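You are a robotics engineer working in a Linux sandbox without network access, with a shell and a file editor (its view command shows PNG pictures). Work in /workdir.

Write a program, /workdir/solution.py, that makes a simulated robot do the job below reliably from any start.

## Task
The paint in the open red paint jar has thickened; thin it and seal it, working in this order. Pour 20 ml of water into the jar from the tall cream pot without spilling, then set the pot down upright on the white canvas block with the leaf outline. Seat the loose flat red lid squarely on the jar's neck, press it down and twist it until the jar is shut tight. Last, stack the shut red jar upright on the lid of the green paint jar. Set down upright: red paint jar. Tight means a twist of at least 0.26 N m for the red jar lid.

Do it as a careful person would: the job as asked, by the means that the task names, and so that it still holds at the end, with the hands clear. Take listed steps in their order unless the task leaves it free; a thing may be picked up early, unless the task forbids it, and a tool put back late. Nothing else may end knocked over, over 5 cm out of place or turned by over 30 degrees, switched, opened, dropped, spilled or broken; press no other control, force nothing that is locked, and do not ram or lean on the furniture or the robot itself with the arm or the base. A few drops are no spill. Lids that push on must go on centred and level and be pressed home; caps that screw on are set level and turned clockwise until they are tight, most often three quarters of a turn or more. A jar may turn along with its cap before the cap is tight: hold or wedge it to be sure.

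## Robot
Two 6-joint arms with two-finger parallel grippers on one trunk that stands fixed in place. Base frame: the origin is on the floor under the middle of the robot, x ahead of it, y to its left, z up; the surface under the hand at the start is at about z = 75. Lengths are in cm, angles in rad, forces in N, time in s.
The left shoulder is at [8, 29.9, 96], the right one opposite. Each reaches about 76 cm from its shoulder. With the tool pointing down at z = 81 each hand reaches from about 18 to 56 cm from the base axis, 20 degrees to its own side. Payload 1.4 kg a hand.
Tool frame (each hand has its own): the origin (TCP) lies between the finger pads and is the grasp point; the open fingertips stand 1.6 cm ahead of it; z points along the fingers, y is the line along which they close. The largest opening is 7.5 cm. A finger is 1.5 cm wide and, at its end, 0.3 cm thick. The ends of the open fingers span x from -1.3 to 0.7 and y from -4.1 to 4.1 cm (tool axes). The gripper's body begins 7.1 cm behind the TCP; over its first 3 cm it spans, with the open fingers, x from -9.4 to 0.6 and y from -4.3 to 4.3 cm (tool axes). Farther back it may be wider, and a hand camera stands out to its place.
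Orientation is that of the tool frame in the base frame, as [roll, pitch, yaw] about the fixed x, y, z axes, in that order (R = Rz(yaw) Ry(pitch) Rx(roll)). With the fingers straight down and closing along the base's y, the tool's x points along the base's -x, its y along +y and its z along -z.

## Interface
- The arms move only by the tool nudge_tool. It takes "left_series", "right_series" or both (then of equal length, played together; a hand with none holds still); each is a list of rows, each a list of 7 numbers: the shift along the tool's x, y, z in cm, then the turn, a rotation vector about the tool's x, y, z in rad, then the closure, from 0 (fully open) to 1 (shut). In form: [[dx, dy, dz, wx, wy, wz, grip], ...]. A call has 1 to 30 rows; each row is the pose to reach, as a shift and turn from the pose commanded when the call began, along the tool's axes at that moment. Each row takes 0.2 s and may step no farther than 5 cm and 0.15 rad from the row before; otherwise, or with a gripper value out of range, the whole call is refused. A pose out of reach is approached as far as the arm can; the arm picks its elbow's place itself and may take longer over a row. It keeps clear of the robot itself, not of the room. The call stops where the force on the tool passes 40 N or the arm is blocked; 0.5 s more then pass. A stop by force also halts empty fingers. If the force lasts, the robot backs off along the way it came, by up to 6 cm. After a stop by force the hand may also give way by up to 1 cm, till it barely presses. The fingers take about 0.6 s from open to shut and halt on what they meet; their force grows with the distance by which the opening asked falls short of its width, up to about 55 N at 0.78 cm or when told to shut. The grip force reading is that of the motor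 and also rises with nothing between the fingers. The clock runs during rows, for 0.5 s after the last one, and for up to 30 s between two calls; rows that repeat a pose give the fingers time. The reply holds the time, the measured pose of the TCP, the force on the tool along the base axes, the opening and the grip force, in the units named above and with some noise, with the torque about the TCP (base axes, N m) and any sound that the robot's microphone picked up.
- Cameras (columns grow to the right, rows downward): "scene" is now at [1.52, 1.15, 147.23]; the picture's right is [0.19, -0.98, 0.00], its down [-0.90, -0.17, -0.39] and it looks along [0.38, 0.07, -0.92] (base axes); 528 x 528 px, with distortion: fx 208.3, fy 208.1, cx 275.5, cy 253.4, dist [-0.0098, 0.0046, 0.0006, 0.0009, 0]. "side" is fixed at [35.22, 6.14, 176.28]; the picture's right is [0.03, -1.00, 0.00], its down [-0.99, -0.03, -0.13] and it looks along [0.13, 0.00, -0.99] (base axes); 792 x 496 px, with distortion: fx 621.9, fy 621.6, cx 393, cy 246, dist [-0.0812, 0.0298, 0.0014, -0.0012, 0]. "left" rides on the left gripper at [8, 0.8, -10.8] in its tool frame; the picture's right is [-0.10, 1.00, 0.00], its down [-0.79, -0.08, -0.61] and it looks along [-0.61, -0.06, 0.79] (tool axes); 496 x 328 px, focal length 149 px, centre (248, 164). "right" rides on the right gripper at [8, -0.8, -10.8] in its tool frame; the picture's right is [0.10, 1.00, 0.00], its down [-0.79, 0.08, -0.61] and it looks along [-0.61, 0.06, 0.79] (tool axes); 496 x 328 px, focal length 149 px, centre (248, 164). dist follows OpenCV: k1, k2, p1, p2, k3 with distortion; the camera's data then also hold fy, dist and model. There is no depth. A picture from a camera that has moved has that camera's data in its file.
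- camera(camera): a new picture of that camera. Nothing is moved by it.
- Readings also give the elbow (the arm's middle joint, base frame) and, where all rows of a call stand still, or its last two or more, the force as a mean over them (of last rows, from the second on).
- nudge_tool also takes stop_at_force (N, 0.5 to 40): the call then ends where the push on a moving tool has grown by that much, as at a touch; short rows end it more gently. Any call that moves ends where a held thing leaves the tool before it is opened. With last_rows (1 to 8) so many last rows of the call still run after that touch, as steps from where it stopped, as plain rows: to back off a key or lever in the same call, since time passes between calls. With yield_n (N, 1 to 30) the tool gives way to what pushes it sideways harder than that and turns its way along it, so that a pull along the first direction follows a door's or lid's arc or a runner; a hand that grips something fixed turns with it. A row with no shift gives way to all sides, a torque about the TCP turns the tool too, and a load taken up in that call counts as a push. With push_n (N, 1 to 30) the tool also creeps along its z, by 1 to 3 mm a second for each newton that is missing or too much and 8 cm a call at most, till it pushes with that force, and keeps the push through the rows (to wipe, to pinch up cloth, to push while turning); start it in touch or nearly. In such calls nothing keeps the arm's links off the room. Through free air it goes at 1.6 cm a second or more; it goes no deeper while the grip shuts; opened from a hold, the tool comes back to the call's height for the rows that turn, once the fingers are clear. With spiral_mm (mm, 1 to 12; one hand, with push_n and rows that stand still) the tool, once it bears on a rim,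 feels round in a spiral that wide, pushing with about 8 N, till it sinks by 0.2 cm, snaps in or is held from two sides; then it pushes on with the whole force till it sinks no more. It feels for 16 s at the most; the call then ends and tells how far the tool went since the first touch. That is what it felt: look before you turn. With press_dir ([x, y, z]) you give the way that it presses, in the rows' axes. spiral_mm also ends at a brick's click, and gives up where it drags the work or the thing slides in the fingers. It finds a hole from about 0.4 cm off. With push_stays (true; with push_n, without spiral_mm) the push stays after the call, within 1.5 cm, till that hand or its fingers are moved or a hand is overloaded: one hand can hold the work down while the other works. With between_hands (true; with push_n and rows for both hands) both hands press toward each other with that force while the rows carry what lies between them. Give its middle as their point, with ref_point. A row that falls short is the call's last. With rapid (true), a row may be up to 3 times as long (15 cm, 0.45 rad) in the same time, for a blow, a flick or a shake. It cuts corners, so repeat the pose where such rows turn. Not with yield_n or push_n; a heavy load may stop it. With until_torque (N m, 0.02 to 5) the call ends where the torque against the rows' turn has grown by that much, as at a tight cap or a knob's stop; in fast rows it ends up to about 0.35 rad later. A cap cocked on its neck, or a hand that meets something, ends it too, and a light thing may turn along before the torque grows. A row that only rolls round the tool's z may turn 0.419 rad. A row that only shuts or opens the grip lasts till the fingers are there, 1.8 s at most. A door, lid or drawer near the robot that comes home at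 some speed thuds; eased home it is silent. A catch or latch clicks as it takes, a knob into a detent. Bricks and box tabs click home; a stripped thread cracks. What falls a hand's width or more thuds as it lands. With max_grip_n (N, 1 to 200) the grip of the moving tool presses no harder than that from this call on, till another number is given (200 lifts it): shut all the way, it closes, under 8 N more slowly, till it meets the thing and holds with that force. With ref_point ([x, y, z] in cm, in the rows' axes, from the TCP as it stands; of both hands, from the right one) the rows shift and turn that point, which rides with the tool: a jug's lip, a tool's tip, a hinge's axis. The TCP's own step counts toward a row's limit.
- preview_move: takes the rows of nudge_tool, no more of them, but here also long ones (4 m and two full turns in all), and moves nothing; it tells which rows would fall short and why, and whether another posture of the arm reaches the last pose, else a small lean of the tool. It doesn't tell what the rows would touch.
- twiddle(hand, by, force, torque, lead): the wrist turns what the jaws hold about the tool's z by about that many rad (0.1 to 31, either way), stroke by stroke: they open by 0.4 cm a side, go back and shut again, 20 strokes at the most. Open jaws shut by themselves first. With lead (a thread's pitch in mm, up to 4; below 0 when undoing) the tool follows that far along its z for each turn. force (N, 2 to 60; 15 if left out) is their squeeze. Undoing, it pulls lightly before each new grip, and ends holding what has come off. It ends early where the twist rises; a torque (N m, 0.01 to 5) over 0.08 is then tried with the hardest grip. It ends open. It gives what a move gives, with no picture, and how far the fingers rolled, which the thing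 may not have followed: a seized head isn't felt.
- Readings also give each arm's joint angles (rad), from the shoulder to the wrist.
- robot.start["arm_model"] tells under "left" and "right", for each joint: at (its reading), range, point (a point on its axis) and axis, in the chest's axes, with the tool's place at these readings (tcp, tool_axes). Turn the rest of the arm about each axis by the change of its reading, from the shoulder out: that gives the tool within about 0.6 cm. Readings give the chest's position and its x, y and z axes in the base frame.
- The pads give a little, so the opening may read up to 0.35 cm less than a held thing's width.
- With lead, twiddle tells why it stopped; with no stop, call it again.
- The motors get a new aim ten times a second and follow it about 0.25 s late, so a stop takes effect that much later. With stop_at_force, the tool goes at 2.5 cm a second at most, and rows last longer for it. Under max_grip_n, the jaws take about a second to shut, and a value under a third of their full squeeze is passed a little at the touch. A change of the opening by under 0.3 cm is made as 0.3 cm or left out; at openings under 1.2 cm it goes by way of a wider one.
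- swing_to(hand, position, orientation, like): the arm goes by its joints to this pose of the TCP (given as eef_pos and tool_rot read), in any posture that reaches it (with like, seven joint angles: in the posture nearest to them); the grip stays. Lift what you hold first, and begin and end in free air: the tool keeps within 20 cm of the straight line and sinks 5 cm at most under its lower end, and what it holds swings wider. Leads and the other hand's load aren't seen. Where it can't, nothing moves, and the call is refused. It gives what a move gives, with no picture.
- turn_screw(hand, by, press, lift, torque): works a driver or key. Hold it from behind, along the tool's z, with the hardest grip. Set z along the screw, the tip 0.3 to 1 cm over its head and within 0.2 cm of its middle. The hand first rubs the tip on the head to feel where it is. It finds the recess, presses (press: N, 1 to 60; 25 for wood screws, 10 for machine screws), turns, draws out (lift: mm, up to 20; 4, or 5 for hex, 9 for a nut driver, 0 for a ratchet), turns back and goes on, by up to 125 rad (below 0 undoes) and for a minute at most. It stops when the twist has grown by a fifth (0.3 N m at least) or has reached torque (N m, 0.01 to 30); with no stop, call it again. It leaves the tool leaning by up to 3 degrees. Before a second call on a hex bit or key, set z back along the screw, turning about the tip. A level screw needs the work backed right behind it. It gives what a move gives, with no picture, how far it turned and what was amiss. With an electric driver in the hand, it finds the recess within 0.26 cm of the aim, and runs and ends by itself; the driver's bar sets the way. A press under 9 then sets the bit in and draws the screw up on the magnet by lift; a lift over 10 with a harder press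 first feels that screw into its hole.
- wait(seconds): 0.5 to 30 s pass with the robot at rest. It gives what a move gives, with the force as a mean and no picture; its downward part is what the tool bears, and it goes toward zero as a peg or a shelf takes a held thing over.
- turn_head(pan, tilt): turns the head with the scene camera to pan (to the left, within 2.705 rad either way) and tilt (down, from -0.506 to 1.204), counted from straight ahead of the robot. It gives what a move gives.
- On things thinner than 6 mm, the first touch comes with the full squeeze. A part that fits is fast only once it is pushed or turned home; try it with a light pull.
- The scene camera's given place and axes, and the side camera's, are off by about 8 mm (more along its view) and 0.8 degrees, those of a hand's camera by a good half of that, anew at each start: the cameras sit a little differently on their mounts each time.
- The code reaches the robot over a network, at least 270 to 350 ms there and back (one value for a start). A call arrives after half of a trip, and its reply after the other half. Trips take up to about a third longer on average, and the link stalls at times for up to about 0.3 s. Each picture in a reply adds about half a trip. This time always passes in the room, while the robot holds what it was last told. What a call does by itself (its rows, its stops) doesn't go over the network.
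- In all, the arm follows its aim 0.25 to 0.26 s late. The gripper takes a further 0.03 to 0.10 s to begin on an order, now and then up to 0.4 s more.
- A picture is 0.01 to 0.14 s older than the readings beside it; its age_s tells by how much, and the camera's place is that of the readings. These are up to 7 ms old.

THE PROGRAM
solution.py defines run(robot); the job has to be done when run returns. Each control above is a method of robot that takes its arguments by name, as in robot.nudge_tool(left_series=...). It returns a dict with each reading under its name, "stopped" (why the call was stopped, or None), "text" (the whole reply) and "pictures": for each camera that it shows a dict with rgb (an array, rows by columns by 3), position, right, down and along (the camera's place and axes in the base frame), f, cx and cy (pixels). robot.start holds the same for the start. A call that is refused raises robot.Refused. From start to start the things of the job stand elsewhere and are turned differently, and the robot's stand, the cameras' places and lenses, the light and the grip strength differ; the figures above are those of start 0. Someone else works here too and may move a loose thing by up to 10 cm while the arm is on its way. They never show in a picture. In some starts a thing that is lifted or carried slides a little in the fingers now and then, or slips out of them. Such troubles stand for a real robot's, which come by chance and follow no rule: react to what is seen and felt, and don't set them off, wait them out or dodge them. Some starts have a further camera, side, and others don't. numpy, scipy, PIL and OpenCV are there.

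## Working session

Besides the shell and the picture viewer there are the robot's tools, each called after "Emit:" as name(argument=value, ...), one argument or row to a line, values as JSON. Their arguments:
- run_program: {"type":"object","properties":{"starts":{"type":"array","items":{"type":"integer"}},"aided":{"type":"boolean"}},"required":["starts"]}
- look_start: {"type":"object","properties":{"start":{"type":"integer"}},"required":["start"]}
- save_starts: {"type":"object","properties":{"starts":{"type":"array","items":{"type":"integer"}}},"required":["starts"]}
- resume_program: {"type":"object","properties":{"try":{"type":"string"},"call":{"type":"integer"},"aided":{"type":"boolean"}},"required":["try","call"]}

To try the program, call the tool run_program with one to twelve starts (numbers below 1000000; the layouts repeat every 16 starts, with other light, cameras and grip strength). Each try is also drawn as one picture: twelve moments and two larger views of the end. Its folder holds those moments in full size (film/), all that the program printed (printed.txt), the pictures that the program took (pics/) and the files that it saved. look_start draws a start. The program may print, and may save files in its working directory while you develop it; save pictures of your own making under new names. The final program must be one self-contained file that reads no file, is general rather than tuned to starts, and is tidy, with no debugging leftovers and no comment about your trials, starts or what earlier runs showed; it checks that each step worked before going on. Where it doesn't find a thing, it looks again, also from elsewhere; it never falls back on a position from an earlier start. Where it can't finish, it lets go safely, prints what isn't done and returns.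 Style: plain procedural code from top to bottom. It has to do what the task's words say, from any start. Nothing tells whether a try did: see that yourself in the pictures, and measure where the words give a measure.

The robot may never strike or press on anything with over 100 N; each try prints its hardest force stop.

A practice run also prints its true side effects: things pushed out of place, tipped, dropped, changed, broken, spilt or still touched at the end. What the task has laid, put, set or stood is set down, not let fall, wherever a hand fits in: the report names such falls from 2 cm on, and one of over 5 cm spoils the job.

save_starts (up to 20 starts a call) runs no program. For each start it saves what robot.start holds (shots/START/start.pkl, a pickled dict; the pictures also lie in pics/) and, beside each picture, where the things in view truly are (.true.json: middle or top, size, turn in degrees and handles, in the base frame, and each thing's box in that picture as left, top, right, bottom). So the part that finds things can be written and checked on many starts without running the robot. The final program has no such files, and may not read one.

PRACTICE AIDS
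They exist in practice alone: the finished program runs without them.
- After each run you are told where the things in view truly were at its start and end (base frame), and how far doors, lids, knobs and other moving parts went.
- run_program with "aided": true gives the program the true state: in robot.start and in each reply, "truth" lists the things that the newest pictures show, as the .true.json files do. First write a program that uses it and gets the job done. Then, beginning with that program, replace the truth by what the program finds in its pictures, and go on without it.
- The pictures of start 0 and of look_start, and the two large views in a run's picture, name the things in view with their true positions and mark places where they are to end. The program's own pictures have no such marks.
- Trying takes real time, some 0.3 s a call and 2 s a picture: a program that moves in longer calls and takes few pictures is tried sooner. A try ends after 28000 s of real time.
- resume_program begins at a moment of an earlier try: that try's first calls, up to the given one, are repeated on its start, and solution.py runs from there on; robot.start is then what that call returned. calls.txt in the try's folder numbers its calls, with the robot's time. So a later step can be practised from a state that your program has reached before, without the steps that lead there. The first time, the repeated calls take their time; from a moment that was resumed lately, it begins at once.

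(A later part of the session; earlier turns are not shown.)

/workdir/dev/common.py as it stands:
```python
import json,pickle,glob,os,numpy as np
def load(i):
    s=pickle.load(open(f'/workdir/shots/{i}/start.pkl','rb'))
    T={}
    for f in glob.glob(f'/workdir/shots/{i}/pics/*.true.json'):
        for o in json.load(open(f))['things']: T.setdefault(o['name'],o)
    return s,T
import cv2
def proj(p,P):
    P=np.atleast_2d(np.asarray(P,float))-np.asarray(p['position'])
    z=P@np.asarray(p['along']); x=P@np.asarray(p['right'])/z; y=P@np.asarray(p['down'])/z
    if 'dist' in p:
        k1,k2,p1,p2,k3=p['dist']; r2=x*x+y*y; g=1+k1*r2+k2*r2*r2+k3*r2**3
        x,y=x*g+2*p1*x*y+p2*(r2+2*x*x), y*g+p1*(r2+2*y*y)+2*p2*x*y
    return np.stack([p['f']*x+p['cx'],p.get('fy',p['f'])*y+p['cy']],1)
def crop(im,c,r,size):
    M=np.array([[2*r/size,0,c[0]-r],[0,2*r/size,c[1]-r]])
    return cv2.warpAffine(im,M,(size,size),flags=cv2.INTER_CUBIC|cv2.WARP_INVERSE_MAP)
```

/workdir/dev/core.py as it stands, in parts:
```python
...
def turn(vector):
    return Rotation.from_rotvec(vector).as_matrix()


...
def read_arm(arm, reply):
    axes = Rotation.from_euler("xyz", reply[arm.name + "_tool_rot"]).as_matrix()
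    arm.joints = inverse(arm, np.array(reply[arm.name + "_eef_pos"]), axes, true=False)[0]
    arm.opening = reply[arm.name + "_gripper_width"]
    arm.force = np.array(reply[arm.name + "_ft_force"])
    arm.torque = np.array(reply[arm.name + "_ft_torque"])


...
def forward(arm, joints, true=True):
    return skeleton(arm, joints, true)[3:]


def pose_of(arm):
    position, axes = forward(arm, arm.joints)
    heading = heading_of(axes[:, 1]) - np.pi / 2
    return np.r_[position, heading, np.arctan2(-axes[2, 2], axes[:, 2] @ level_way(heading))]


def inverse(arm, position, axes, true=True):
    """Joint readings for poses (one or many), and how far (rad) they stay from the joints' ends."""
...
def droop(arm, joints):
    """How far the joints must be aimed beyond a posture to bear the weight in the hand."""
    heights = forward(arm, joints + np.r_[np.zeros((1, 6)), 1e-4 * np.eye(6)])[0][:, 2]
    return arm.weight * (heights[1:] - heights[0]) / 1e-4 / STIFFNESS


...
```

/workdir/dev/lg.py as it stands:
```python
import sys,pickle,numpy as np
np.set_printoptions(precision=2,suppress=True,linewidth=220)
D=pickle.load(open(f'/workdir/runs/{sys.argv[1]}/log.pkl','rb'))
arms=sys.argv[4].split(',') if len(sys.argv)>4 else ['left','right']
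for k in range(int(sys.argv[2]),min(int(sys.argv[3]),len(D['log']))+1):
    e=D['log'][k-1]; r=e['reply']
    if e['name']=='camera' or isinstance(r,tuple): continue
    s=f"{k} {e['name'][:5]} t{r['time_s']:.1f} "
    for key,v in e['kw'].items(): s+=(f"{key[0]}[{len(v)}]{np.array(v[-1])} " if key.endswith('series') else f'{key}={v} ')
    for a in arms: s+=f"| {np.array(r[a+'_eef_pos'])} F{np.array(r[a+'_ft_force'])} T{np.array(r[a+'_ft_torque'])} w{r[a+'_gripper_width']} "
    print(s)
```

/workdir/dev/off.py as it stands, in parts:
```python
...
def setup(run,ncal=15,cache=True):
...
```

```bash
cd /workdir/dev; python3 lg.py 034_start103 163 184 right | cut -c1-220; cat > t34.py <<'E'
from off import *
import sys
D,V,T=setup(sys.argv[1]); a=getattr(world,sys.argv[4])
for k in range(int(sys.argv[2]),int(sys.argv[3])+1):
    e=D['log'][k-1]
    if e['name']=='camera': continue
    read_arm(a,e['reply']); p,R=forward(a,a.joints); print(k,pose_of(a),'roll %.3f'%R[2,1],a.joints,a.opening)
E
python3 t34.py 034_start103 163 182 right
```

```text
163 wait t329.5 seconds=0.5 | [38.54 -5.79 87.15] F[3.2 2.8 0.1] T[ 0.02 -0.01 -0.03] w4.94 
165 nudge t332.3 r[7][ 6.39  0.23  3.21 -0.01  0.01  0.    1.  ] | [ 42.07 -10.67  84.61] F[-3.1 -1.   1.7] T[ 0.02  0.   -0.02] w4.94 
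166 nudge t334.2 r[5][ 0.17 -0.    1.42 -0.    0.    0.    1.  ] | [ 42.17 -10.85  83.18] F[0.  0.5 2.2] T[ 0.    0.07 -0.02] w4.94 
167 nudge t335.2 r[1][-0.23 -0.25 -0.6   0.01 -0.01  0.01  1.  ] | [ 42.16 -10.78  83.42] F[ 1.5  2.1 -0.6] T[-0.08  0.    0.01] w4.94 
168 nudge t337.3 r[6][ 0.02  0.2   1.81 -0.01  0.01 -0.02  1.  ] | [ 42.17 -10.75  82.37] F[0.4 1.1 5.8] T[ 0.16  0.02 -0.03] w4.94 
169 nudge t338.9 r[4][-0.69  1.37  1.99 -0.06 -0.04  0.    1.  ] | [ 42.09 -10.77  82.3 ] F[-2.5 -1.6 10.5] T[ 0.17 -0.02 -0.01] w4.94 
170 nudge t340.4 r[3][-0.05  0.01 -0.03 -0.   -0.   -0.    1.  ] | [ 42.1  -10.77  82.3 ] F[-2.7 -0.6 11. ] T[0.14 0.05 0.05] w4.94 
171 nudge t347.2 r[30][ 0.72  0.18 -1.1  -0.08  0.05 -2.91  1.  ] | [ 43.59 -11.04  82.48] F[4.4 1.8 7.1] T[-0.13 -0.16  0.05] w4.94 
172 nudge t348.3 r[1][ 0.01 -0.04  0.01  0.    0.    0.04  1.  ] | [ 43.62 -11.12  82.47] F[ 0.7 -0.6  6.2] T[-0.19 -0.21  0.02] w4.94 
173 nudge t350.0 r[4][-0.05  2.33 -2.26 -0.11 -0.    0.    1.  ] | [ 43.74 -10.95  82.59] F[ 3.5  0.8 -0.7] T[ 0.   -0.06 -0.09] w4.94 
174 nudge t351.2 r[1][0.   0.   0.   0.   0.   0.   0.13] | [ 43.51 -10.97  82.58] F[ 2.4  0.5 -0.4] T[-0.02 -0.01 -0.03] w6.54 
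175 nudge t357.7 r[28][ 0.8  -0.8   0.64  0.05 -0.07  2.86  0.13] | [ 42.48 -10.7   81.75] F[ 8.4  3.8 -1.4] T[-0.02 -0.04 -0.01] w6.54 
176 nudge t358.7 r[1][-0.11  0.49  0.02 -0.01 -0.01 -0.    0.13] | [ 42.03 -10.83  81.73] F[ 3.6  2.5 -1.4] T[-0.02 -0.06 -0.03] w6.54 
177 nudge t359.8 r[1][-0.1  -0.47  0.44 -0.   -0.    0.01  0.13] | [ 42.25 -10.61  82.  ] F[-4.2 -3.1  0.6] T[-0.04 -0.04  0.03] w6.54 
178 nudge t360.8 r[1][ 0.22  0.31  0.61 -0.01 -0.   -0.    0.13] | [ 42.12 -10.63  81.75] F[-4.2 -2.5  2.2] T[ 0.04 -0.01  0.  ] w6.54 
179 nudge t362.6 r[1][0. 0. 0. 0. 0. 0. 1.] | [ 42.09 -10.75  81.57] F[1.5 0.  2.7] T[0.08 0.07 0.03] w4.29 
180 nudge t364.0 r[3][0. 0. 0. 0. 0. 0. 1.] | [ 42.09 -10.75  81.58] F[1.8 2.3 2.3] T[0.09 0.05 0.02] w4.26 
181 nudge t365.2 r[1][0. 0. 0. 0. 0. 0. 0.] | [ 42.11 -10.79  81.58] F[1.  0.9 1.8] T[-0.05  0.02 -0.02] w7.45 
182 nudge t368.3 r[11][-0.2  -0.02 -9.31  0.03  0.   -0.    0.  ] | [ 42.11 -10.78  89.62] F[ 3.8  0.8 -2.1] T[-0.01 -0.08  0.03] w7.45 
183 nudge t374.5 r[27][12.82 37.   -7.99  0.49 -0.07  2.87  0.  ] | [ 21.35 -43.69  98.33] F[4.7 0.6 2.5] T[-0.05 -0.08 -0.02] w7.45 
184 turn_ t375.9 pan=0.0 tilt=1.0 | [ 21.32 -43.72  98.33] F[ 0.7 -1.2  0.8] T[-0.05 -0.06  0.06] w7.45 
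calibration: 105 pairs of pictures agree within 0.48 px
163 [38.45 -5.19 87.22 -4.08  1.57] roll 0.000 [ 0.74  0.6   1.47  1.1   1.54 -1.5 ] 4.94
165 [ 42.08 -10.09  84.7   -4.08   1.57] roll 0.004 [ 0.59  0.62  1.54  1.01  1.54 -1.65] 4.94
166 [ 42.18 -10.28  83.28  -4.08   1.57] roll 0.002 [ 0.59  0.64  1.57  0.96  1.55 -1.65] 4.94
167 [ 42.17 -10.21  83.52  -4.08   1.57] roll 0.004 [ 0.58  0.64  1.56  0.97  1.54 -1.65] 4.94
168 [ 42.17 -10.18  82.48  -4.08   1.57] roll 0.003 [ 0.59  0.66  1.58  0.93  1.55 -1.65] 4.94
169 [ 42.1  -10.2   82.4   -4.08   1.57] roll 0.007 [ 0.59  0.66  1.58  0.94  1.54 -1.65] 4.94
170 [ 42.11 -10.2   82.4   -4.08   1.57] roll 0.007 [ 0.58  0.66  1.58  0.94  1.54 -1.65] 4.94
171 [ 43.94 -10.34  82.42  -1.17   1.52] roll 0.065 [0.37 0.66 1.57 0.87 1.59 1.51] 4.94
172 [ 43.98 -10.43  82.41  -1.21   1.53] roll 0.064 [0.37 0.65 1.58 0.87 1.59 1.55] 4.94
173 [ 44.09 -10.25  82.53  -1.21   1.53] roll 0.073 [0.37 0.65 1.58 0.86 1.59 1.55] 4.94
174 [ 43.87 -10.28  82.52  -1.21   1.53] roll 0.066 [0.37 0.65 1.58 0.87 1.59 1.55] 6.54
175 [ 42.48 -10.12  81.86  -4.08   1.58] roll -0.005 [ 0.59  0.67  1.58  0.91  1.56 -1.64] 6.54
176 [ 42.03 -10.26  81.84  -4.07   1.57] roll 0.001 [ 0.59  0.66  1.6   0.91  1.54 -1.65] 6.54
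177 [ 42.25 -10.03  82.11  -4.08   1.57] roll -0.004 [ 0.59  0.66  1.58  0.92  1.55 -1.64] 6.54
178 [ 42.12 -10.06  81.86  -4.08   1.57] roll -0.003 [ 0.59  0.66  1.59  0.91  1.54 -1.64] 6.54
179 [ 42.09 -10.18  81.67  -4.08   1.57] roll 0.003 [ 0.59  0.67  1.59  0.91  1.54 -1.64] 4.29
180 [ 42.09 -10.18  81.68  -4.08   1.57] roll 0.003 [ 0.59  0.67  1.59  0.91  1.54 -1.64] 4.26
181 [ 42.11 -10.22  81.68  -4.08   1.57] roll 0.005 [ 0.58  0.67  1.59  0.91  1.54 -1.64] 7.45
182 [ 42.14 -10.19  89.7   -4.08   1.57] roll 0.006 [ 0.58  0.57  1.41  1.19  1.54 -1.65] 7.45
```

```bash
cd /workdir/dev; cat > t35.py <<'E'
from off import *
import sys
np.set_printoptions(precision=3,suppress=True,linewidth=220)
D,V,T=setup(sys.argv[1]); a=getattr(world,sys.argv[4])
read_arm(a,D['start']); p,R=forward(a,a.joints,true=False)
for k,e in enumerate(D['log'],1):
    if e['name']!='nudge_tool' or a.name+'_series' not in e['kw']: continue
    rows=np.array(e['kw'][a.name+'_series']); p0,R0=p,R
    p,R=p0+R0@rows[-1,:3],R0@turn(rows[-1,3:6])
    if int(sys.argv[2])<=k<=int(sys.argv[3]):
        read_arm(a,e['reply']); aim=inverse(a,p,R,true=False)[0]; a.weight=-8
        print(k,'j',a.joints,'aim-j',aim-a.joints,'droop8',droop(a,a.joints),'F',a.force,'T',a.torque)
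        if len(rows)>20 and len(sys.argv)>5:
            for r in rows[::3]: print('     ',inverse(a,p0+R0@r[:3],R0@turn(r[3:6]),true=False)[0])
E
python3 t35.py 034_start103 166 179 right x
```

```text
166 j [ 0.586  0.642  1.569  0.958  1.549 -1.65 ] aim-j [-0.007  0.011  0.003 -0.003  0.005 -0.003] droop8 [-0.     0.039  0.023  0.001 -0.036 -0.   ] F [0.  0.5 2.2] T [ 0.    0.07 -0.02]
167 j [ 0.584  0.642  1.558  0.972  1.542 -1.645] aim-j [-0.006  0.004 -0.004 -0.    -0.003  0.003] droop8 [-0.     0.039  0.023  0.    -0.035 -0.   ] F [ 1.5  2.1 -0.6] T [-0.08  0.    0.01]
168 j [ 0.587  0.658  1.578  0.935  1.547 -1.649] aim-j [-0.003  0.014  0.014 -0.019  0.005 -0.004] droop8 [-0.     0.039  0.023  0.    -0.035 -0.   ] F [0.4 1.1 5.8] T [ 0.16  0.02 -0.03]
169 j [ 0.585  0.66   1.576  0.939  1.541 -1.647] aim-j [-0.001  0.05   0.034 -0.011 -0.025 -0.005] droop8 [-0.     0.039  0.023 -0.    -0.035 -0.   ] F [-2.5 -1.6 10.5] T [ 0.17 -0.02 -0.01]
170 j [ 0.585  0.66   1.576  0.939  1.541 -1.648] aim-j [-0.001  0.049  0.032 -0.009 -0.028 -0.005] droop8 [-0.     0.039  0.023 -0.    -0.035 -0.   ] F [-2.7 -0.6 11. ] T [0.14 0.05 0.05]
171 j [0.371 0.659 1.571 0.871 1.592 1.509] aim-j [-0.     0.029  0.034  0.052 -0.006  0.002] droop8 [-0.     0.041  0.025  0.012  0.029 -0.002] F [4.4 1.8 7.1] T [-0.13 -0.16  0.05]
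      [ 0.584  0.716  1.583  0.931  1.513 -1.604]
      [ 0.576  0.762  1.504  0.963  1.517 -1.296]
      [ 0.559  0.814  1.413  0.992  1.523 -0.96 ]
      [ 0.534  0.854  1.34   1.016  1.532 -0.634]
      [ 0.503  0.879  1.294  1.031  1.542 -0.312]
      [0.47  0.885 1.283 1.035 1.553 0.006]
      [0.438 0.846 1.325 1.01  1.564 0.326]
      [0.409 0.815 1.382 0.991 1.574 0.649]
      [0.386 0.77  1.461 0.966 1.581 0.978]
      [0.373 0.718 1.553 0.938 1.586 1.317]
172 j [0.369 0.655 1.579 0.87  1.591 1.553] aim-j [ 0.002  0.027  0.036  0.05  -0.005 -0.003] droop8 [-0.     0.041  0.025  0.013  0.029 -0.002] F [ 0.7 -0.6  6.2] T [-0.19 -0.21  0.02]
173 j [0.37  0.652 1.58  0.864 1.587 1.553] aim-j [ 0.001 -0.009  0.008  0.016 -0.002 -0.003] droop8 [-0.     0.041  0.025  0.015  0.029 -0.003] F [ 3.5  0.8 -0.7] T [ 0.   -0.06 -0.09]
174 j [0.372 0.65  1.583 0.87  1.589 1.553] aim-j [-0.001 -0.007  0.006  0.01  -0.004 -0.003] droop8 [-0.     0.041  0.025  0.014  0.029 -0.002] F [ 2.4  0.5 -0.4] T [-0.02 -0.01 -0.03]
175 j [ 0.588  0.673  1.58   0.909  1.557 -1.638] aim-j [ 0.003 -0.02   0.019 -0.004 -0.006 -0.01 ] droop8 [-0.     0.039  0.023  0.002 -0.037  0.   ] F [ 8.4  3.8 -1.4] T [-0.02 -0.04 -0.01]
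      [0.371 0.685 1.536 0.914 1.581 1.508]
      [0.381 0.764 1.402 1.003 1.574 1.172]
      [0.399 0.808 1.328 1.024 1.563 0.795]
      [0.426 0.842 1.27  1.044 1.551 0.427]
      [0.461 0.86  1.243 1.056 1.541 0.066]
      [ 0.498  0.832  1.273  1.04   1.534 -0.292]
      [ 0.534  0.802  1.327  1.018  1.531 -0.651]
      [ 0.564  0.755  1.414  0.984  1.535 -1.016]
      [ 0.585  0.696  1.523  0.938  1.548 -1.391]
      [ 0.591  0.653  1.599  0.905  1.551 -1.648]
176 j [ 0.586  0.66   1.601  0.907  1.545 -1.652] aim-j [ 0.001 -0.015  0.009  0.008 -0.007 -0.001] droop8 [-0.     0.039  0.023  0.001 -0.035 -0.   ] F [ 3.6  2.5 -1.4] T [-0.02 -0.06 -0.03]
177 j [ 0.588  0.663  1.584  0.916  1.546 -1.642] aim-j [ 0.003  0.011 -0.002  0.003 -0.008  0.004] droop8 [-0.     0.039  0.023  0.002 -0.035  0.   ] F [-4.2 -3.1  0.6] T [-0.04 -0.04  0.03]
178 j [ 0.588  0.664  1.593  0.907  1.543 -1.643] aim-j [-0.003  0.015  0.006 -0.004 -0.007 -0.002] droop8 [-0.     0.039  0.023  0.001 -0.035  0.   ] F [-4.2 -2.5  2.2] T [ 0.04 -0.01  0.  ]
179 j [ 0.585  0.669  1.592  0.909  1.541 -1.643] aim-j [-0.     0.01   0.008 -0.006 -0.004 -0.001] droop8 [-0.     0.039  0.023  0.    -0.035 -0.   ] F [1.5 0.  2.7] T [0.08 0.07 0.03]
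```

```bash
cd /workdir/dev; cat > t36.py <<'E'
import pickle,sys
D=pickle.load(open(f'/workdir/runs/{sys.argv[1]}/log.pkl','rb'))
for k,e in enumerate(D['log'],1):
    if isinstance(e['reply'],tuple): continue
    T={o['name']:o for o in e['reply'].get('truth',[])}
    if int(sys.argv[2])<=k<=int(sys.argv[3]) and T:
        s=[f"{n} {T[n]['centre']} y{T[n]['yaw']} t{T[n]['tilt']}" for n in sys.argv[4:] if n in T]
        if s: print(k,e['name'],*s)
E
python3 t36.py 034_start103 160 400 'red paint jar' 'red jar lid'; cat e11.py | head -60
```

```text
160 nudge_tool red paint jar [41.9, -10.6, 78.0] y51.0 t0 red jar lid [36.7, -2.6, 75.7] y180.0 t0
161 nudge_tool red paint jar [41.9, -10.6, 78.0] y51.0 t0 red jar lid [36.8, -2.6, 77.2] y-180.0 t0
162 nudge_tool red paint jar [41.9, -10.6, 78.0] y51.0 t0 red jar lid [38.1, -5.7, 86.3] y-124.0 t0
163 wait red paint jar [41.9, -10.6, 78.0] y51.0 t0 red jar lid [38.1, -5.7, 86.3] y-124.0 t0
164 camera red paint jar [41.9, -10.6, 78.0] y51.0 t0 red jar lid [38.1, -5.7, 86.3] y-124.0 t0
165 nudge_tool red paint jar [41.9, -10.6, 78.0] y51.0 t0 red jar lid [41.8, -10.6, 83.9] y-124.0 t0
166 nudge_tool red paint jar [41.9, -10.6, 78.0] y51.0 t0 red jar lid [41.9, -10.8, 82.5] y-124.0 t0
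167 nudge_tool red paint jar [41.9, -10.6, 78.0] y51.0 t0 red jar lid [41.9, -10.8, 82.7] y-124.0 t0
168 nudge_tool red paint jar [41.9, -10.6, 78.0] y51.0 t0 red jar lid [41.9, -10.8, 81.7] y-124.0 t0
169 nudge_tool red paint jar [41.9, -10.5, 78.0] y51.0 t0 red jar lid [41.9, -10.8, 81.7] y-124.0 t0
170 nudge_tool red paint jar [41.9, -10.5, 78.0] y51.0 t0 red jar lid [41.9, -10.8, 81.7] y-124.0 t0
171 nudge_tool red paint jar [44.4, -11.0, 78.2] y-134.0 t6 red jar lid [44.0, -10.9, 81.7] y43.0 t6
172 nudge_tool red paint jar [44.4, -11.1, 78.2] y-136.0 t6 red jar lid [44.0, -10.9, 81.7] y41.0 t5
173 nudge_tool red paint jar [44.3, -11.0, 78.2] y-135.0 t6 red jar lid [44.0, -10.9, 81.8] y40.0 t5
174 nudge_tool red paint jar [44.5, -10.9, 78.0] y-136.0 t0 red jar lid [44.5, -10.9, 81.0] y40.0 t0
175 nudge_tool red paint jar [41.6, -8.1, 78.0] y-94.0 t0 red jar lid [41.6, -8.1, 81.0] y82.0 t0
176 nudge_tool red paint jar [41.1, -8.1, 78.0] y-93.0 t0 red jar lid [41.1, -8.1, 80.9] y83.0 t0
177 nudge_tool red paint jar [41.1, -8.1, 78.0] y-93.0 t0 red jar lid [41.1, -8.1, 80.9] y83.0 t0
178 nudge_tool red paint jar [41.1, -8.1, 78.0] y-93.0 t0 red jar lid [41.1, -8.1, 80.9] y83.0 t0
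179 nudge_tool red paint jar [40.2, -8.5, 78.0] y-97.0 t0 red jar lid [40.2, -8.5, 80.9] y79.0 t0
180 nudge_tool red paint jar [40.2, -8.5, 78.0] y-97.0 t0 red jar lid [40.2, -8.5, 80.9] y79.0 t0
181 nudge_tool red paint jar [40.2, -8.5, 78.0] y-97.0 t0 red jar lid [40.2, -8.5, 80.9] y79.0 t0
182 nudge_tool red paint jar [40.2, -8.5, 78.0] y-97.0 t0 red jar lid [40.2, -8.5, 80.9] y79.0 t0
183 nudge_tool red paint jar [40.2, -8.5, 78.0] y-97.0 t0 red jar lid [40.2, -8.5, 80.9] y79.0 t0
184 turn_head red paint jar [40.2, -8.5, 78.0] y-97.0 t0 red jar lid [40.2, -8.5, 80.9] y79.0 t0
185 camera red paint jar [40.2, -8.5, 78.0] y-97.0 t0 red jar lid [40.2, -8.5, 80.9] y79.0 t0
186 nudge_tool red paint jar [40.2, -8.5, 78.0] y-97.0 t0 red jar lid [40.2, -8.5, 80.9] y79.0 t0
187 nudge_tool red paint jar [40.2, -8.5, 78.0] y-97.0 t0 red jar lid [40.2, -8.5, 80.9] y79.0 t0
188 wait red paint jar [40.2, -8.5, 78.0] y-97.0 t0 red jar lid [40.2, -8.5, 80.9] y79.0 t0
189 camera red paint jar [40.2, -8.5, 78.0] y-97.0 t0 red jar lid [40.2, -8.5, 80.9] y79.0 t0
190 nudge_tool red paint jar [40.2, -8.5, 78.0] y-97.0 t0 red jar lid [40.2, -8.5, 80.9] y79.0 t0
191 nudge_tool red paint jar [40.2, -8.5, 78.0] y-97.0 t0 red jar lid [40.2, -8.5, 80.9] y79.0 t0
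192 nudge_tool red paint jar [40.2, -8.5, 78.0] y-97.0 t0 red jar lid [40.2, -8.5, 80.9] y79.0 t0
193 nudge_tool red paint jar [40.2, -8.5, 78.0] y-97.0 t0 red jar lid [40.2, -8.5, 80.9] y79.0 t0
194 nudge_tool red paint jar [40.2, -8.5, 78.0] y-97.0 t0 red jar lid [40.2, -8.5, 80.9] y79.0 t0
195 nudge_tool red paint jar [40.2, -8.5, 78.0] y-97.0 t0 red jar lid [40.2, -8.5, 80.9] y79.0 t0
196 nudge_tool red paint jar [40.2, -8.5, 78.0] y-97.0 t0 red jar lid [40.2, -8.5, 80.9] y79.0 t0
197 nudge_tool red paint jar [40.2, -8.5, 78.0] y-97.0 t0 red jar lid [40.2, -8.5, 80.9] y79.0 t0
198 nudge_tool red paint jar [40.2, -8.5, 78.0] y-97.0 t0 red jar lid [40.2, -8.5, 80.9] y79.0 t0
199 nudge_tool red paint jar [40.2, -8.5, 78.0] y-97.0 t0 red jar lid [40.2, -8.5, 80.9] y79.0 t0
200 nudge_tool red paint jar [40.2, -8.5, 78.0] y-97.0 t0 red jar lid [40.2, -8.5, 80.9] y79.0 t0
201 nudge_tool red paint jar [40.0, -8.3, 78.0] y-97.0 t0 red jar lid [40.1, -8.3, 81.0] y79.0 t0
202 nudge_tool red paint jar [40.6, -8.1, 78.5] y-97.0 t1 red jar lid [40.6, -8.1, 81.4] y79.0 t1
203 nudge_tool red paint jar [40.8, -8.0, 78.0] y-97.0 t0 red jar lid [40.8, -8.0, 80.9] y79.0 t0
204 nudge_tool red paint jar [40.8, -8.0, 78.0] y-97.0 t0 red jar lid [40.8, -8.0, 80.9] y79.0 t0
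205 nudge_tool red paint jar [40.8, -8.0, 78.0] y-97.0 t0 red jar lid [40.8, -8.0, 80.9] y79.0 t0
206 nudge_tool red paint jar [40.8, -8.0, 78.0] y-97.0 t0 red jar lid [40.8, -8.0, 80.9] y79.0 t0
207 nudge_tool red paint jar [40.8, -8.0, 78.0] y-97.0 t0 red jar lid [40.8, -8.0, 80.9] y79.0 t0
208 nudge_tool red paint jar [40.5, -8.7, 78.0] y-96.0 t0 red jar lid [40.5, -8.7, 81.0] y80.0 t0
209 nudge_tool red paint jar [40.5, -8.7, 78.0] y-96.0 t0 red jar lid [40.5, -8.7, 81.0] y80.0 t0
210 nudge_tool red paint jar [40.6, -8.6, 79.5] y-95.0 t0 red jar lid [40.6, -8.6, 82.4] y81.0 t0
211 nudge_tool red paint jar [43.5, -14.5, 87.2] y-95.0 t0 red jar lid [43.5, -14.5, 90.2] y80.0 t0
212 nudge_tool red paint jar [43.6, -14.3, 87.4] y-95.0 t1 red jar lid [43.6, -14.4, 90.4] y81.0 t1
213 nudge_tool red paint jar [43.5, -14.4, 87.2] y-95.0 t1 red jar lid [43.5, -14.5, 90.1] y81.0 t1
214 nudge_tool red paint jar [43.5, -14.5, 87.1] y-95.0 t1 red jar lid [43.5, -14.5, 90.1] y81.0 t1
215 nudge_tool red paint jar [43.5, -14.5, 87.1] y-95.0 t1 red jar lid [43.5, -14.5, 90.1] y81.0 t1
216 nudge_tool red paint jar [43.5, -14.5, 87.1] y-95.0 t1 red jar lid [43.5, -14.5, 90.1] y81.0 t1
217 nudge_tool red paint jar [43.5, -14.5, 87.1] y-95.0 t1 red jar lid [43.5, -14.5, 90.1] y81.0 t1
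218 nudge_tool red paint jar [43.5, -14.5, 87.1] y-95.0 t1 red jar lid [43.5, -14.5, 90.1] y81.0 t1
219 nudge_tool red paint jar [43.4, -14.6, 87.1] y-95.0 t0 red jar lid [43.4, -14.6, 90.1] y81.0 t0
220 nudge_tool red paint jar [43.4, -14.6, 87.1] y-95.0 t0 red jar lid [43.4, -14.6, 90.1] y73.0 t0
221 wait red paint jar [43.4, -14.6, 87.1] y-95.0 t0 red jar lid [43.4, -14.6, 90.1] y73.0 t0
222 nudge_tool red paint jar [43.4, -14.6, 87.1] y-95.0 t0 red jar lid [43.4, -14.7, 90.1] y65.0 t0
223 wait red paint jar [43.4, -14.6, 87.1] y-95.0 t0 red jar lid [43.4, -14.7, 90.1] y65.0 t0
224 nudge_tool red paint jar [43.4, -14.7, 87.1] y-95.0 t0 red jar lid [43.4, -14.7, 90.1] y58.0 t0
225 wait red paint jar [43.4, -14.7, 87.1] y-95.0 t0 red jar lid [43.4, -14.7, 90.1] y58.0 t0
226 nudge_tool red paint jar [43.3, -14.7, 87.1] y-95.0 t0 red jar lid [43.3, -14.7, 90.1] y49.0 t1
227 wait red paint jar [43.3, -14.7, 87.1] y-95.0 t0 red jar lid [43.3, -14.7, 90.1] y49.0 t1
228 nudge_tool red paint jar [43.3, -14.7, 87.1] y-95.0 t1 red jar lid [43.3, -14.7, 90.0] y41.0 t1
229 wait red paint jar [43.3, -14.7, 87.1] y-95.0 t1 red jar lid [43.3, -14.7, 90.0] y41.0 t1
230 nudge_tool red paint jar [43.3, -14.8, 87.1] y-95.0 t1 red jar lid [43.2, -14.8, 90.0] y33.0 t1
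231 wait red paint jar [43.3, -14.8, 87.1] y-95.0 t1 red jar lid [43.2, -14.8, 90.0] y33.0 t1
232 nudge_tool red paint jar [43.2, -14.8, 87.1] y-95.0 t1 red jar lid [43.2, -14.8, 90.0] y25.0 t1
233 wait red paint jar [43.2, -14.8, 87.1] y-95.0 t1 red jar lid [43.2, -14.8, 90.0] y25.0 t1
234 nudge_tool red paint jar [43.2, -14.8, 87.1] y-96.0 t1 red jar lid [43.2, -14.9, 90.0] y17.0 t1
235 wait red paint jar [43.2, -14.8, 87.1] y-96.0 t1 red jar lid [43.2, -14.9, 90.0] y17.0 t1
236 nudge_tool red paint jar [43.1, -14.9, 87.2] y-96.0 t1 red jar lid [43.1, -14.9, 90.0] y9.0 t1
237 wait red paint jar [43.1, -14.9, 87.2] y-96.0 t1 red jar lid [43.1, -14.9, 90.0] y9.0 t1
238 nudge_tool red paint jar [43.1, -15.0, 87.2] y-96.0 t1 red jar lid [43.0, -15.0, 90.0] y1.0 t1
239 wait red paint jar [43.1, -15.0, 87.2] y-96.0 t1 red jar lid [43.0, -15.0, 90.0] y1.0 t1
240 nudge_tool red paint jar [43.0, -15.0, 87.2] y-96.0 t1 red jar lid [43.0, -15.0, 90.0] y1.0 t1
241 nudge_tool red paint jar [43.0, -14.9, 86.9] y-96.0 t1 red jar lid [43.0, -15.0, 89.7] y1.0 t1
242 nudge_tool red paint jar [43.0, -14.9, 86.6] y-96.0 t1 red jar lid [43.0, -14.9, 89.5] y1.0 t1
243 nudge_tool red paint jar [43.0, -14.8, 86.6] y-96.0 t1 red jar lid [43.0, -14.9, 89.4] y1.0 t1
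244 nudge_tool red paint jar [42.9, -14.8, 86.2] y-96.0 t2 red jar lid [43.0, -14.9, 89.1] y1.0 t2
245 nudge_tool red paint jar [42.9, -14.7, 86.2] y-96.0 t2 red jar lid [43.0, -14.8, 89.0] y1.0 t2
246 nudge_tool red paint jar [42.9, -14.7, 86.2] y-96.0 t2 red jar lid [43.0, -14.8, 89.0] y1.0 t2
247 nudge_tool red paint jar [43.0, -14.6, 86.2] y-95.0 t2 red jar lid [43.1, -14.7, 89.0] y1.0 t2
248 nudge_tool red paint jar [43.1, -14.7, 86.2] y-95.0 t2 red jar lid [43.1, -14.8, 89.1] y-7.0 t2
249 wait red paint jar [43.1, -14.7, 86.2] y-95.0 t2 red jar lid [43.1, -14.8, 89.1] y-7.0 t2
250 nudge_tool red paint jar [43.1, -14.7, 86.2] y-96.0 t2 red jar lid [43.1, -14.8, 89.1] y-14.0 t2
251 wait red paint jar [43.1, -14.7, 86.2] y-96.0 t2 red jar lid [43.1, -14.8, 89.1] y-14.0 t2
252 nudge_tool red paint jar [43.1, -14.7, 86.3] y-96.0 t2 red jar lid [43.1, -14.8, 89.1] y-22.0 t2
253 wait red paint jar [43.0, -14.7, 86.3] y-96.0 t2 red jar lid [43.1, -14.8, 89.1] y-22.0 t2
254 nudge_tool red paint jar [43.0, -14.8, 86.3] y-96.0 t2 red jar lid [43.0, -14.9, 89.2] y-31.0 t2
255 wait red paint jar [43.0, -14.8, 86.3] y-96.0 t2 red jar lid [43.0, -14.9, 89.2] y-31.0 t2
256 nudge_tool red paint jar [42.9, -14.8, 86.3] y-96.0 t2 red jar lid [42.9, -14.9, 89.2] y-39.0 t2
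257 wait red paint jar [42.9, -14.8, 86.3] y-96.0 t2 red jar lid [42.9, -14.9, 89.2] y-39.0 t2
258 nudge_tool red paint jar [42.9, -14.9, 86.4] y-96.0 t2 red jar lid [42.9, -15.0, 89.2] y-47.0 t2
259 wait red paint jar [42.9, -14.9, 86.4] y-96.0 t2 red jar lid [42.9, -15.0, 89.2] y-47.0 t2
260 nudge_tool red paint jar [42.9, -14.9, 86.4] y-96.0 t2 red jar lid [42.8, -15.0, 89.2] y-55.0 t2
261 wait red paint jar [42.9, -14.9, 86.4] y-96.0 t2 red jar lid [42.8, -15.0, 89.2] y-55.0 t2
262 nudge_tool red paint jar [42.8, -14.9, 86.4] y-96.0 t2 red jar lid [42.8, -15.0, 89.2] y-63.0 t2
263 wait red paint jar [42.8, -14.9, 86.4] y-96.0 t2 red jar lid [42.8, -15.0, 89.2] y-63.0 t2
264 nudge_tool red paint jar [42.8, -14.9, 86.5] y-97.0 t2 red jar lid [42.7, -15.0, 89.3] y-72.0 t3
265 wait red paint jar [42.8, -14.9, 86.5] y-97.0 t2 red jar lid [42.7, -15.0, 89.3] y-72.0 t3
266 nudge_tool red paint jar [42.9, -14.9, 86.5] y-96.0 t2 red jar lid [42.8, -15.0, 89.3] y-80.0 t2
267 wait red paint jar [42.9, -14.9, 86.5] y-96.0 t2 red jar lid [42.8, -15.0, 89.3] y-80.0 t2
268 nudge_tool red paint jar [42.9, -14.9, 86.5] y-96.0 t2 red jar lid [42.8, -15.0, 89.3] y-80.0 t2
269 nudge_tool red paint jar [42.8, -15.0, 86.5] y-96.0 t1 red jar lid [42.8, -15.0, 89.3] y-80.0 t1
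270 nudge_tool red paint jar [42.8, -14.9, 86.5] y-96.0 t1 red jar lid [42.8, -15.0, 89.2] y-80.0 t1
271 nudge_tool red paint jar [42.8, -14.9, 86.3] y-96.0 t1 red jar lid [42.8, -14.9, 89.1] y-80.0 t1
272 nudge_tool red paint jar [42.8, -14.9, 86.2] y-96.0 t1 red jar lid [42.8, -14.9, 89.0] y-80.0 t1
273 nudge_tool red paint jar [42.8, -14.8, 86.1] y-96.0 t2 red jar lid [42.8, -14.9, 88.9] y-79.0 t2
274 nudge_tool red paint jar [42.9, -14.7, 86.1] y-96.0 t2 red jar lid [43.0, -14.8, 88.8] y-79.0 t2
275 nudge_tool red paint jar [43.0, -14.7, 86.1] y-96.0 t2 red jar lid [43.0, -14.8, 88.9] y-86.0 t2
276 wait red paint jar [43.0, -14.7, 86.1] y-96.0 t2 red jar lid [43.0, -14.8, 88.9] y-86.0 t2
277 nudge_tool red paint jar [43.0, -14.7, 86.2] y-96.0 t1 red jar lid [43.0, -14.8, 88.9] y-94.0 t1
278 wait red paint jar [43.0, -14.7, 86.2] y-96.0 t1 red jar lid [43.0, -14.8, 88.9] y-94.0 t1
279 nudge_tool red paint jar [43.0, -14.7, 86.2] y-96.0 t1 red jar lid [43.0, -14.8, 89.0] y-102.0 t1
280 wait red paint jar [43.0, -14.7, 86.2] y-96.0 t1 red jar lid [43.0, -14.8, 89.0] y-102.0 t1
281 nudge_tool red paint jar [43.0, -14.7, 86.3] y-96.0 t1 red jar lid [43.0, -14.8, 89.0] y-110.0 t2
282 wait red paint jar [43.0, -14.7, 86.3] y-96.0 t1 red jar lid [43.0, -14.8, 89.0] y-110.0 t2
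283 nudge_tool red paint jar [43.0, -14.7, 86.3] y-96.0 t2 red jar lid [42.9, -14.8, 89.0] y-118.0 t2
284 wait red paint jar [43.0, -14.7, 86.3] y-96.0 t2 red jar lid [42.9, -14.8, 89.0] y-118.0 t2
285 nudge_tool red paint jar [43.0, -14.7, 86.3] y-96.0 t2 red jar lid [42.9, -14.8, 89.0] y-126.0 t2
286 wait red paint jar [43.0, -14.7, 86.3] y-96.0 t2 red jar lid [42.9, -14.8, 89.0] y-126.0 t2
287 nudge_tool red paint jar [43.0, -14.8, 86.3] y-96.0 t2 red jar lid [42.9, -14.8, 89.0] y-134.0 t2
288 wait red paint jar [43.0, -14.8, 86.3] y-96.0 t2 red jar lid [42.9, -14.8, 89.0] y-134.0 t2
289 nudge_tool red paint jar [42.9, -14.8, 86.3] y-96.0 t2 red jar lid [42.9, -14.9, 89.0] y-142.0 t2
290 wait red paint jar [42.9, -14.8, 86.3] y-96.0 t2 red jar lid [42.9, -14.9, 89.0] y-142.0 t2
291 nudge_tool red paint jar [42.9, -14.8, 86.3] y-96.0 t2 red jar lid [42.9, -14.9, 89.0] y-151.0 t2
292 wait red paint jar [42.9, -14.8, 86.3] y-96.0 t2 red jar lid [42.9, -14.9, 89.0] y-151.0 t2
293 nudge_tool red paint jar [42.9, -14.8, 86.3] y-96.0 t2 red jar lid [42.9, -14.9, 89.0] y-159.0 t2
294 wait red paint jar [42.9, -14.8, 86.3] y-96.0 t2 red jar lid [42.9, -14.9, 89.0] y-159.0 t2
295 nudge_tool red paint jar [42.9, -14.8, 86.3] y-96.0 t2 red jar lid [42.9, -14.9, 89.0] y-159.0 t2
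296 nudge_tool red paint jar [42.9, -14.8, 86.3] y-96.0 t1 red jar lid [42.9, -14.9, 89.0] y-159.0 t1
297 nudge_tool red paint jar [42.9, -14.8, 86.3] y-96.0 t1 red jar lid [42.9, -14.9, 89.0] y-159.0 t1
298 nudge_tool red paint jar [42.9, -14.8, 86.3] y-96.0 t1 red jar lid [42.9, -14.8, 88.9] y-159.0 t1
299 nudge_tool red paint jar [42.9, -14.8, 86.3] y-96.0 t1 red jar lid [42.9, -14.8, 88.9] y-159.0 t1
300 nudge_tool red paint jar [43.0, -14.7, 86.2] y-96.0 t1 red jar lid [43.0, -14.7, 88.9] y-158.0 t1
301 nudge_tool red paint jar [43.0, -14.7, 86.2] y-96.0 t1 red jar lid [43.0, -14.7, 88.9] y-158.0 t1
302 nudge_tool red paint jar [43.0, -14.7, 86.2] y-96.0 t1 red jar lid [43.0, -14.7, 88.9] y-158.0 t1
303 nudge_tool red paint jar [43.0, -14.7, 86.2] y-96.0 t1 red jar lid [43.0, -14.7, 88.9] y-158.0 t1
304 nudge_tool red paint jar [43.0, -14.7, 86.2] y-96.0 t1 red jar lid [43.0, -14.7, 88.9] y-158.0 t1
305 nudge_tool red paint jar [40.2, -8.3, 78.4] y-102.0 t2 red jar lid [40.3, -8.4, 81.1] y-164.0 t2
306 nudge_tool red paint jar [40.2, -8.3, 78.3] y-102.0 t2 red jar lid [40.2, -8.4, 80.9] y-165.0 t2
307 nudge_tool red paint jar [40.1, -8.5, 78.4] y-102.0 t2 red jar lid [40.1, -8.5, 81.0] y-164.0 t2
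308 nudge_tool red paint jar [39.9, -8.6, 78.0] y-102.0 t1 red jar lid [39.9, -8.6, 80.7] y-164.0 t1
309 nudge_tool red paint jar [39.9, -8.6, 78.0] y-102.0 t1 red jar lid [39.9, -8.6, 80.7] y-164.0 t1
310 nudge_tool red paint jar [39.9, -8.5, 78.0] y-101.0 t1 red jar lid [39.9, -8.6, 80.7] y-164.0 t1
311 nudge_tool red paint jar [39.9, -8.5, 78.0] y-101.0 t1 red jar lid [39.9, -8.6, 80.7] y-164.0 t1
312 nudge_tool red paint jar [39.9, -8.5, 78.0] y-101.0 t1 red jar lid [39.9, -8.6, 80.7] y-164.0 t1
313 nudge_tool red paint jar [39.9, -8.5, 78.0] y-101.0 t0 red jar lid [39.9, -8.5, 80.7] y-164.0 t0
314 nudge_tool red paint jar [39.9, -8.5, 78.0] y-101.0 t0 red jar lid [39.9, -8.5, 80.7] y-164.0 t0
315 nudge_tool red paint jar [39.9, -8.5, 78.0] y-101.0 t0 red jar lid [39.9, -8.5, 80.7] y-164.0 t0
316 nudge_tool red paint jar [39.9, -8.5, 78.0] y-101.0 t0 red jar lid [39.9, -8.5, 80.7] y-164.0 t0
317 turn_head red paint jar [39.9, -8.5, 78.0] y-101.0 t0 red jar lid [39.9, -8.5, 80.7] y-164.0 t0
318 camera red paint jar [39.9, -8.5, 78.0] y-101.0 t0 red jar lid [39.9, -8.5, 80.7] y-164.0 t0
319 nudge_tool red paint jar [39.9, -8.5, 78.0] y-101.0 t0 red jar lid [39.9, -8.5, 80.7] y-164.0 t0
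320 nudge_tool red paint jar [39.9, -8.5, 78.0] y-101.0 t0 red jar lid [39.9, -8.5, 80.7] y-164.0 t0
321 wait red paint jar [39.9, -8.5, 78.0] y-101.0 t0 red jar lid [39.9, -8.5, 80.7] y-164.0 t0
322 camera red paint jar [39.9, -8.5, 78.0] y-101.0 t0 red jar lid [39.9, -8.5, 80.7] y-164.0 t0
323 nudge_tool red paint jar [39.9, -8.5, 78.0] y-101.0 t0 red jar lid [39.9, -8.5, 80.7] y-164.0 t0
324 nudge_tool red paint jar [39.9, -8.5, 78.0] y-101.0 t0 red jar lid [39.9, -8.5, 80.7] y-164.0 t0
325 nudge_tool red paint jar [39.9, -8.5, 78.0] y-101.0 t0 red jar lid [39.9, -8.5, 80.7] y-164.0 t0
326 nudge_tool red paint jar [39.9, -8.5, 78.0] y-101.0 t0 red jar lid [39.9, -8.5, 80.7] y-164.0 t0
327 nudge_tool red paint jar [39.9, -8.5, 78.0] y-101.0 t0 red jar lid [39.9, -8.5, 80.7] y-164.0 t0
328 nudge_tool red paint jar [39.9, -8.5, 78.0] y-101.0 t0 red jar lid [39.9, -8.5, 80.7] y-164.0 t0
329 nudge_tool red paint jar [39.9, -8.5, 78.0] y-101.0 t0 red jar lid [39.9, -8.5, 80.7] y-164.0 t0
330 nudge_tool red paint jar [39.9, -8.4, 78.0] y-101.0 t1 red jar lid [39.8, -8.4, 80.7] y-164.0 t1
331 nudge_tool red paint jar [39.9, -8.4, 78.0] y-101.0 t1 red jar lid [39.9, -8.4, 80.7] y-164.0 t1
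332 nudge_tool red paint jar [39.8, -8.3, 78.0] y-101.0 t0 red jar lid [39.8, -8.3, 80.7] y-163.0 t0
333 nudge_tool red paint jar [39.8, -8.3, 78.0] y-101.0 t0 red jar lid [39.8, -8.3, 80.7] y-163.0 t0
334 nudge_tool red paint jar [39.8, -8.3, 78.0] y-101.0 t0 red jar lid [39.8, -8.3, 80.7] y-163.0 t0
335 nudge_tool red paint jar [39.8, -8.4, 78.0] y-101.0 t1 red jar lid [39.8, -8.4, 80.7] y-163.0 t1
336 nudge_tool red paint jar [39.8, -8.4, 78.0] y-101.0 t1 red jar lid [39.8, -8.4, 80.7] y-163.0 t1
337 nudge_tool red paint jar [39.8, -8.4, 79.2] y-101.0 t0 red jar lid [39.8, -8.5, 81.9] y-164.0 t0
338 nudge_tool red paint jar [42.7, -14.4, 86.9] y-100.0 t0 red jar lid [42.8, -14.4, 89.6] y-163.0 t0
339 nudge_tool red paint jar [42.8, -14.4, 87.0] y-100.0 t0 red jar lid [42.8, -14.4, 89.7] y-163.0 t0
340 nudge_tool red paint jar [42.8, -14.4, 87.0] y-100.0 t0 red jar lid [42.8, -14.4, 89.7] y-163.0 t0
341 nudge_tool red paint jar [42.8, -14.4, 87.0] y-100.0 t0 red jar lid [42.8, -14.4, 89.7] y-163.0 t0
342 nudge_tool red paint jar [42.8, -14.4, 87.0] y-100.0 t0 red jar lid [42.8, -14.4, 89.7] y-163.0 t0
343 nudge_tool red paint jar [42.8, -14.4, 87.0] y-100.0 t0 red jar lid [42.8, -14.4, 89.7] y-163.0 t0
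344 nudge_tool red paint jar [42.8, -14.4, 87.0] y-100.0 t0 red jar lid [42.8, -14.4, 89.7] y-163.0 t0
345 nudge_tool red paint jar [42.9, -14.4, 87.1] y-100.0 t0 red jar lid [42.8, -14.4, 89.8] y-163.0 t0
346 nudge_tool red paint jar [42.8, -14.5, 87.1] y-100.0 t0 red jar lid [42.8, -14.5, 89.8] y-163.0 t0
347 nudge_tool red paint jar [42.7, -14.5, 87.0] y-101.0 t0 red jar lid [42.7, -14.5, 89.7] y-170.0 t1
348 wait red paint jar [42.7, -14.5, 87.0] y-101.0 t0 red jar lid [42.7, -14.5, 89.7] y-170.0 t1
349 nudge_tool red paint jar [42.6, -14.6, 87.0] y-101.0 t0 red jar lid [42.6, -14.6, 89.7] y-177.0 t1
350 wait red paint jar [42.6, -14.6, 87.0] y-101.0 t0 red jar lid [42.6, -14.6, 89.7] y-177.0 t1
351 nudge_tool red paint jar [42.5, -14.7, 87.0] y-102.0 t0 red jar lid [42.5, -14.7, 89.7] y175.0 t0
352 wait red paint jar [42.5, -14.7, 87.0] y-102.0 t0 red jar lid [42.5, -14.7, 89.7] y175.0 t0
353 nudge_tool red paint jar [42.4, -14.7, 87.0] y-102.0 t0 red jar lid [42.4, -14.7, 89.7] y173.0 t0
354 wait red paint jar [42.4, -14.7, 87.0] y-102.0 t0 red jar lid [42.4, -14.7, 89.7] y173.0 t0
355 nudge_tool red paint jar [42.3, -14.8, 87.0] y-103.0 t0 red jar lid [42.3, -14.8, 89.7] y169.0 t0
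356 wait red paint jar [42.3, -14.8, 87.0] y-103.0 t0 red jar lid [42.3, -14.8, 89.7] y169.0 t0
357 nudge_tool red paint jar [42.3, -14.8, 87.0] y-103.0 t0 red jar lid [42.3, -14.8, 89.7] y166.0 t0
358 wait red paint jar [42.3, -14.8, 87.0] y-103.0 t0 red jar lid [42.3, -14.8, 89.7] y166.0 t0
359 nudge_tool red paint jar [42.3, -14.8, 87.0] y-103.0 t0 red jar lid [42.3, -14.8, 89.7] y163.0 t0
360 wait red paint jar [42.3, -14.8, 87.0] y-103.0 t0 red jar lid [42.3, -14.8, 89.7] y163.0 t0
361 nudge_tool red paint jar [42.1, -14.9, 87.0] y-105.0 t0 red jar lid [42.1, -14.9, 89.6] y161.0 t0
362 wait red paint jar [42.1, -14.9, 87.0] y-105.0 t0 red jar lid [42.1, -14.9, 89.6] y161.0 t0
363 nudge_tool red paint jar [42.1, -15.0, 87.0] y-105.0 t1 red jar lid [42.1, -14.9, 89.6] y161.0 t1
364 nudge_tool red paint jar [42.3, -14.8, 87.0] y-108.0 t1 red jar lid [42.2, -14.8, 89.6] y158.0 t1
365 nudge_tool red paint jar [42.3, -14.8, 87.0] y-108.0 t1 red jar lid [42.3, -14.8, 89.7] y158.0 t1
366 nudge_tool red paint jar [42.3, -14.8, 87.0] y-108.0 t1 red jar lid [42.3, -14.8, 89.7] y158.0 t1
367 nudge_tool red paint jar [43.8, -14.5, 79.4] y-95.0 t1 red jar lid [43.8, -14.5, 82.1] y171.0 t1
368 nudge_tool red paint jar [44.0, -14.6, 79.4] y-95.0 t1 red jar lid [44.0, -14.6, 82.0] y171.0 t1
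369 nudge_tool red paint jar [43.7, -14.6, 78.0] y-95.0 t0 red jar lid [43.7, -14.7, 80.7] y171.0 t1
370 nudge_tool red paint jar [43.7, -14.6, 78.0] y-95.0 t0 red jar lid [43.7, -14.7, 80.7] y171.0 t0
371 nudge_tool red paint jar [43.7, -14.6, 78.0] y-95.0 t0 red jar lid [43.7, -14.7, 80.7] y171.0 t0
372 nudge_tool red paint jar [43.7, -14.6, 78.0] y-95.0 t0 red jar lid [43.7, -14.6, 80.6] y171.0 t0
373 nudge_tool red paint jar [43.7, -14.6, 78.0] y-95.0 t0 red jar lid [43.7, -14.6, 80.6] y171.0 t0
374 nudge_tool red paint jar [43.7, -14.6, 78.0] y-95.0 t0 red jar lid [43.7, -14.6, 80.6] y171.0 t0
375 nudge_tool red paint jar [43.7, -14.6, 78.0] y-95.0 t0 red jar lid [43.7, -14.6, 80.6] y171.0 t0
376 wait red paint jar [43.7, -14.6, 78.0] y-95.0 t0 red jar lid [43.7, -14.6, 80.6] y171.0 t0
377 camera red paint jar [43.7, -14.6, 78.0] y-95.0 t0 red jar lid [43.7, -14.6, 80.6] y171.0 t0
378 nudge_tool red paint jar [43.7, -14.6, 78.0] y-95.0 t0 red jar lid [43.7, -14.6, 80.6] y171.0 t0
379 nudge_tool red paint jar [43.7, -14.6, 78.0] y-95.0 t0 red jar lid [43.7, -14.6, 80.6] y171.0 t0
380 nudge_tool red paint jar [43.7, -14.6, 78.0] y-95.0 t0 red jar lid [43.7, -14.6, 80.6] y171.0 t0
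381 nudge_tool red paint jar [43.7, -14.6, 78.0] y-95.0 t0 red jar lid [43.7, -14.6, 80.6] y171.0 t0
382 nudge_tool red paint jar [43.7, -14.6, 78.0] y-95.0 t0 red jar lid [43.7, -14.6, 80.6] y171.0 t0
383 nudge_tool red paint jar [43.7, -14.6, 78.0] y-95.0 t0 red jar lid [43.7, -14.6, 80.6] y171.0 t0
384 nudge_tool red paint jar [43.7, -14.6, 78.0] y-95.0 t0 red jar lid [43.7, -14.6, 80.6] y171.0 t0
385 nudge_tool red paint jar [43.7, -14.7, 78.0] y-95.0 t0 red jar lid [43.7, -14.7, 80.7] y171.0 t0
386 nudge_tool red paint jar [44.4, -14.3, 79.8] y-94.0 t2 red jar lid [44.3, -14.3, 82.5] y171.0 t2
387 nudge_tool red paint jar [58.4, -10.5, 90.6] y-94.0 t0 red jar lid [58.4, -10.5, 93.3] y172.0 t0
388 wait red paint jar [58.5, -10.4, 90.7] y-94.0 t0 red jar lid [58.5, -10.5, 93.3] y172.0 t0
389 camera red paint jar [58.5, -10.4, 90.7] y-94.0 t0 red jar lid [58.5, -10.5, 93.3] y172.0 t0
390 nudge_tool red paint jar [58.2, -10.9, 86.0] y-95.0 t1 red jar lid [58.2, -11.0, 88.7] y171.0 t1
391 nudge_tool red paint jar [58.0, -11.0, 85.6] y-94.0 t0 red jar lid [58.0, -11.0, 88.3] y171.0 t0
392 nudge_tool red paint jar [58.1, -10.9, 84.6] y-94.0 t1 red jar lid [58.1, -10.9, 87.2] y171.0 t1
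393 nudge_tool red paint jar [58.0, -11.0, 84.3] y-94.0 t0 red jar lid [58.0, -11.0, 87.0] y171.0 t0
394 nudge_tool red paint jar [58.0, -11.0, 84.4] y-94.0 t0 red jar lid [58.0, -11.0, 87.0] y171.0 t0
395 nudge_tool red paint jar [58.0, -10.9, 84.3] y-94.0 t0 red jar lid [58.0, -10.9, 87.0] y171.0 t0
396 nudge_tool red paint jar [58.0, -10.9, 84.3] y-94.0 t0 red jar lid [58.0, -10.9, 87.0] y171.0 t0
397 nudge_tool red paint jar [58.0, -10.9, 84.3] y-94.0 t0 red jar lid [58.0, -10.9, 87.0] y171.0 t0
398 wait red paint jar [58.0, -10.9, 84.3] y-94.0 t0 red jar lid [58.0, -10.9, 87.0] y171.0 t0
399 camera red paint jar [58.0, -10.9, 84.3] y-94.0 t0 red jar lid [58.0, -10.9, 87.0] y171.0 t0
400 nudge_tool red paint jar [58.0, -10.9, 84.3] y-94.0 t0
def experiment(robot):
    prelude(robot); a=world.right
    look('scene'); note(robot.turn_head(pan=-.5,tilt=1.1)); look('scene'); look('right')
    for t in THINGS:
        d=length(foot(t.tname)[:2]-np.array({o['name']:o for o in robot.start['truth']}.get(t.tname,robot.truth[t.tname])['centre'][:2]))
        if d>.5: print('MOVED',t.name,d); t.foot=foot(t.tname)
    opts=[(m.max()-.3*i,G[m.argmax()]) for i,p in enumerate(POT.pitches) for G,m in [handholds(a,POT,POT.foot,p)]]
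    m,g=max(opts,key=lambda o:o[0])
    for back,pitch in ((-4,1.5),(-2,1.3)):
        P=poses_at(POT.foot+15*UP-back*level_way(HEADINGS),HEADINGS,pitch); mm=merits(a,P[:,None],solids(),7.5)-.1*abs(wrapped(HEADINGS-g[3]))
        if mm.max()>0: travel(a,P[mm.argmax()]); pause(); look('right')
    pick_up(a,POT,g); settle(a,moved(g,2)); pause(); look('right'); print('%.1f'%m,g,'w',a.opening,'F',a.force[2],(a.aim-a.joints-a.droop)*100); tr(POT)
    p=np.array([42,-22,91,1.3,g[4]]); travel(a,p); glide(a,p+[0,0,0,.5,1.75]); pause(6)
```

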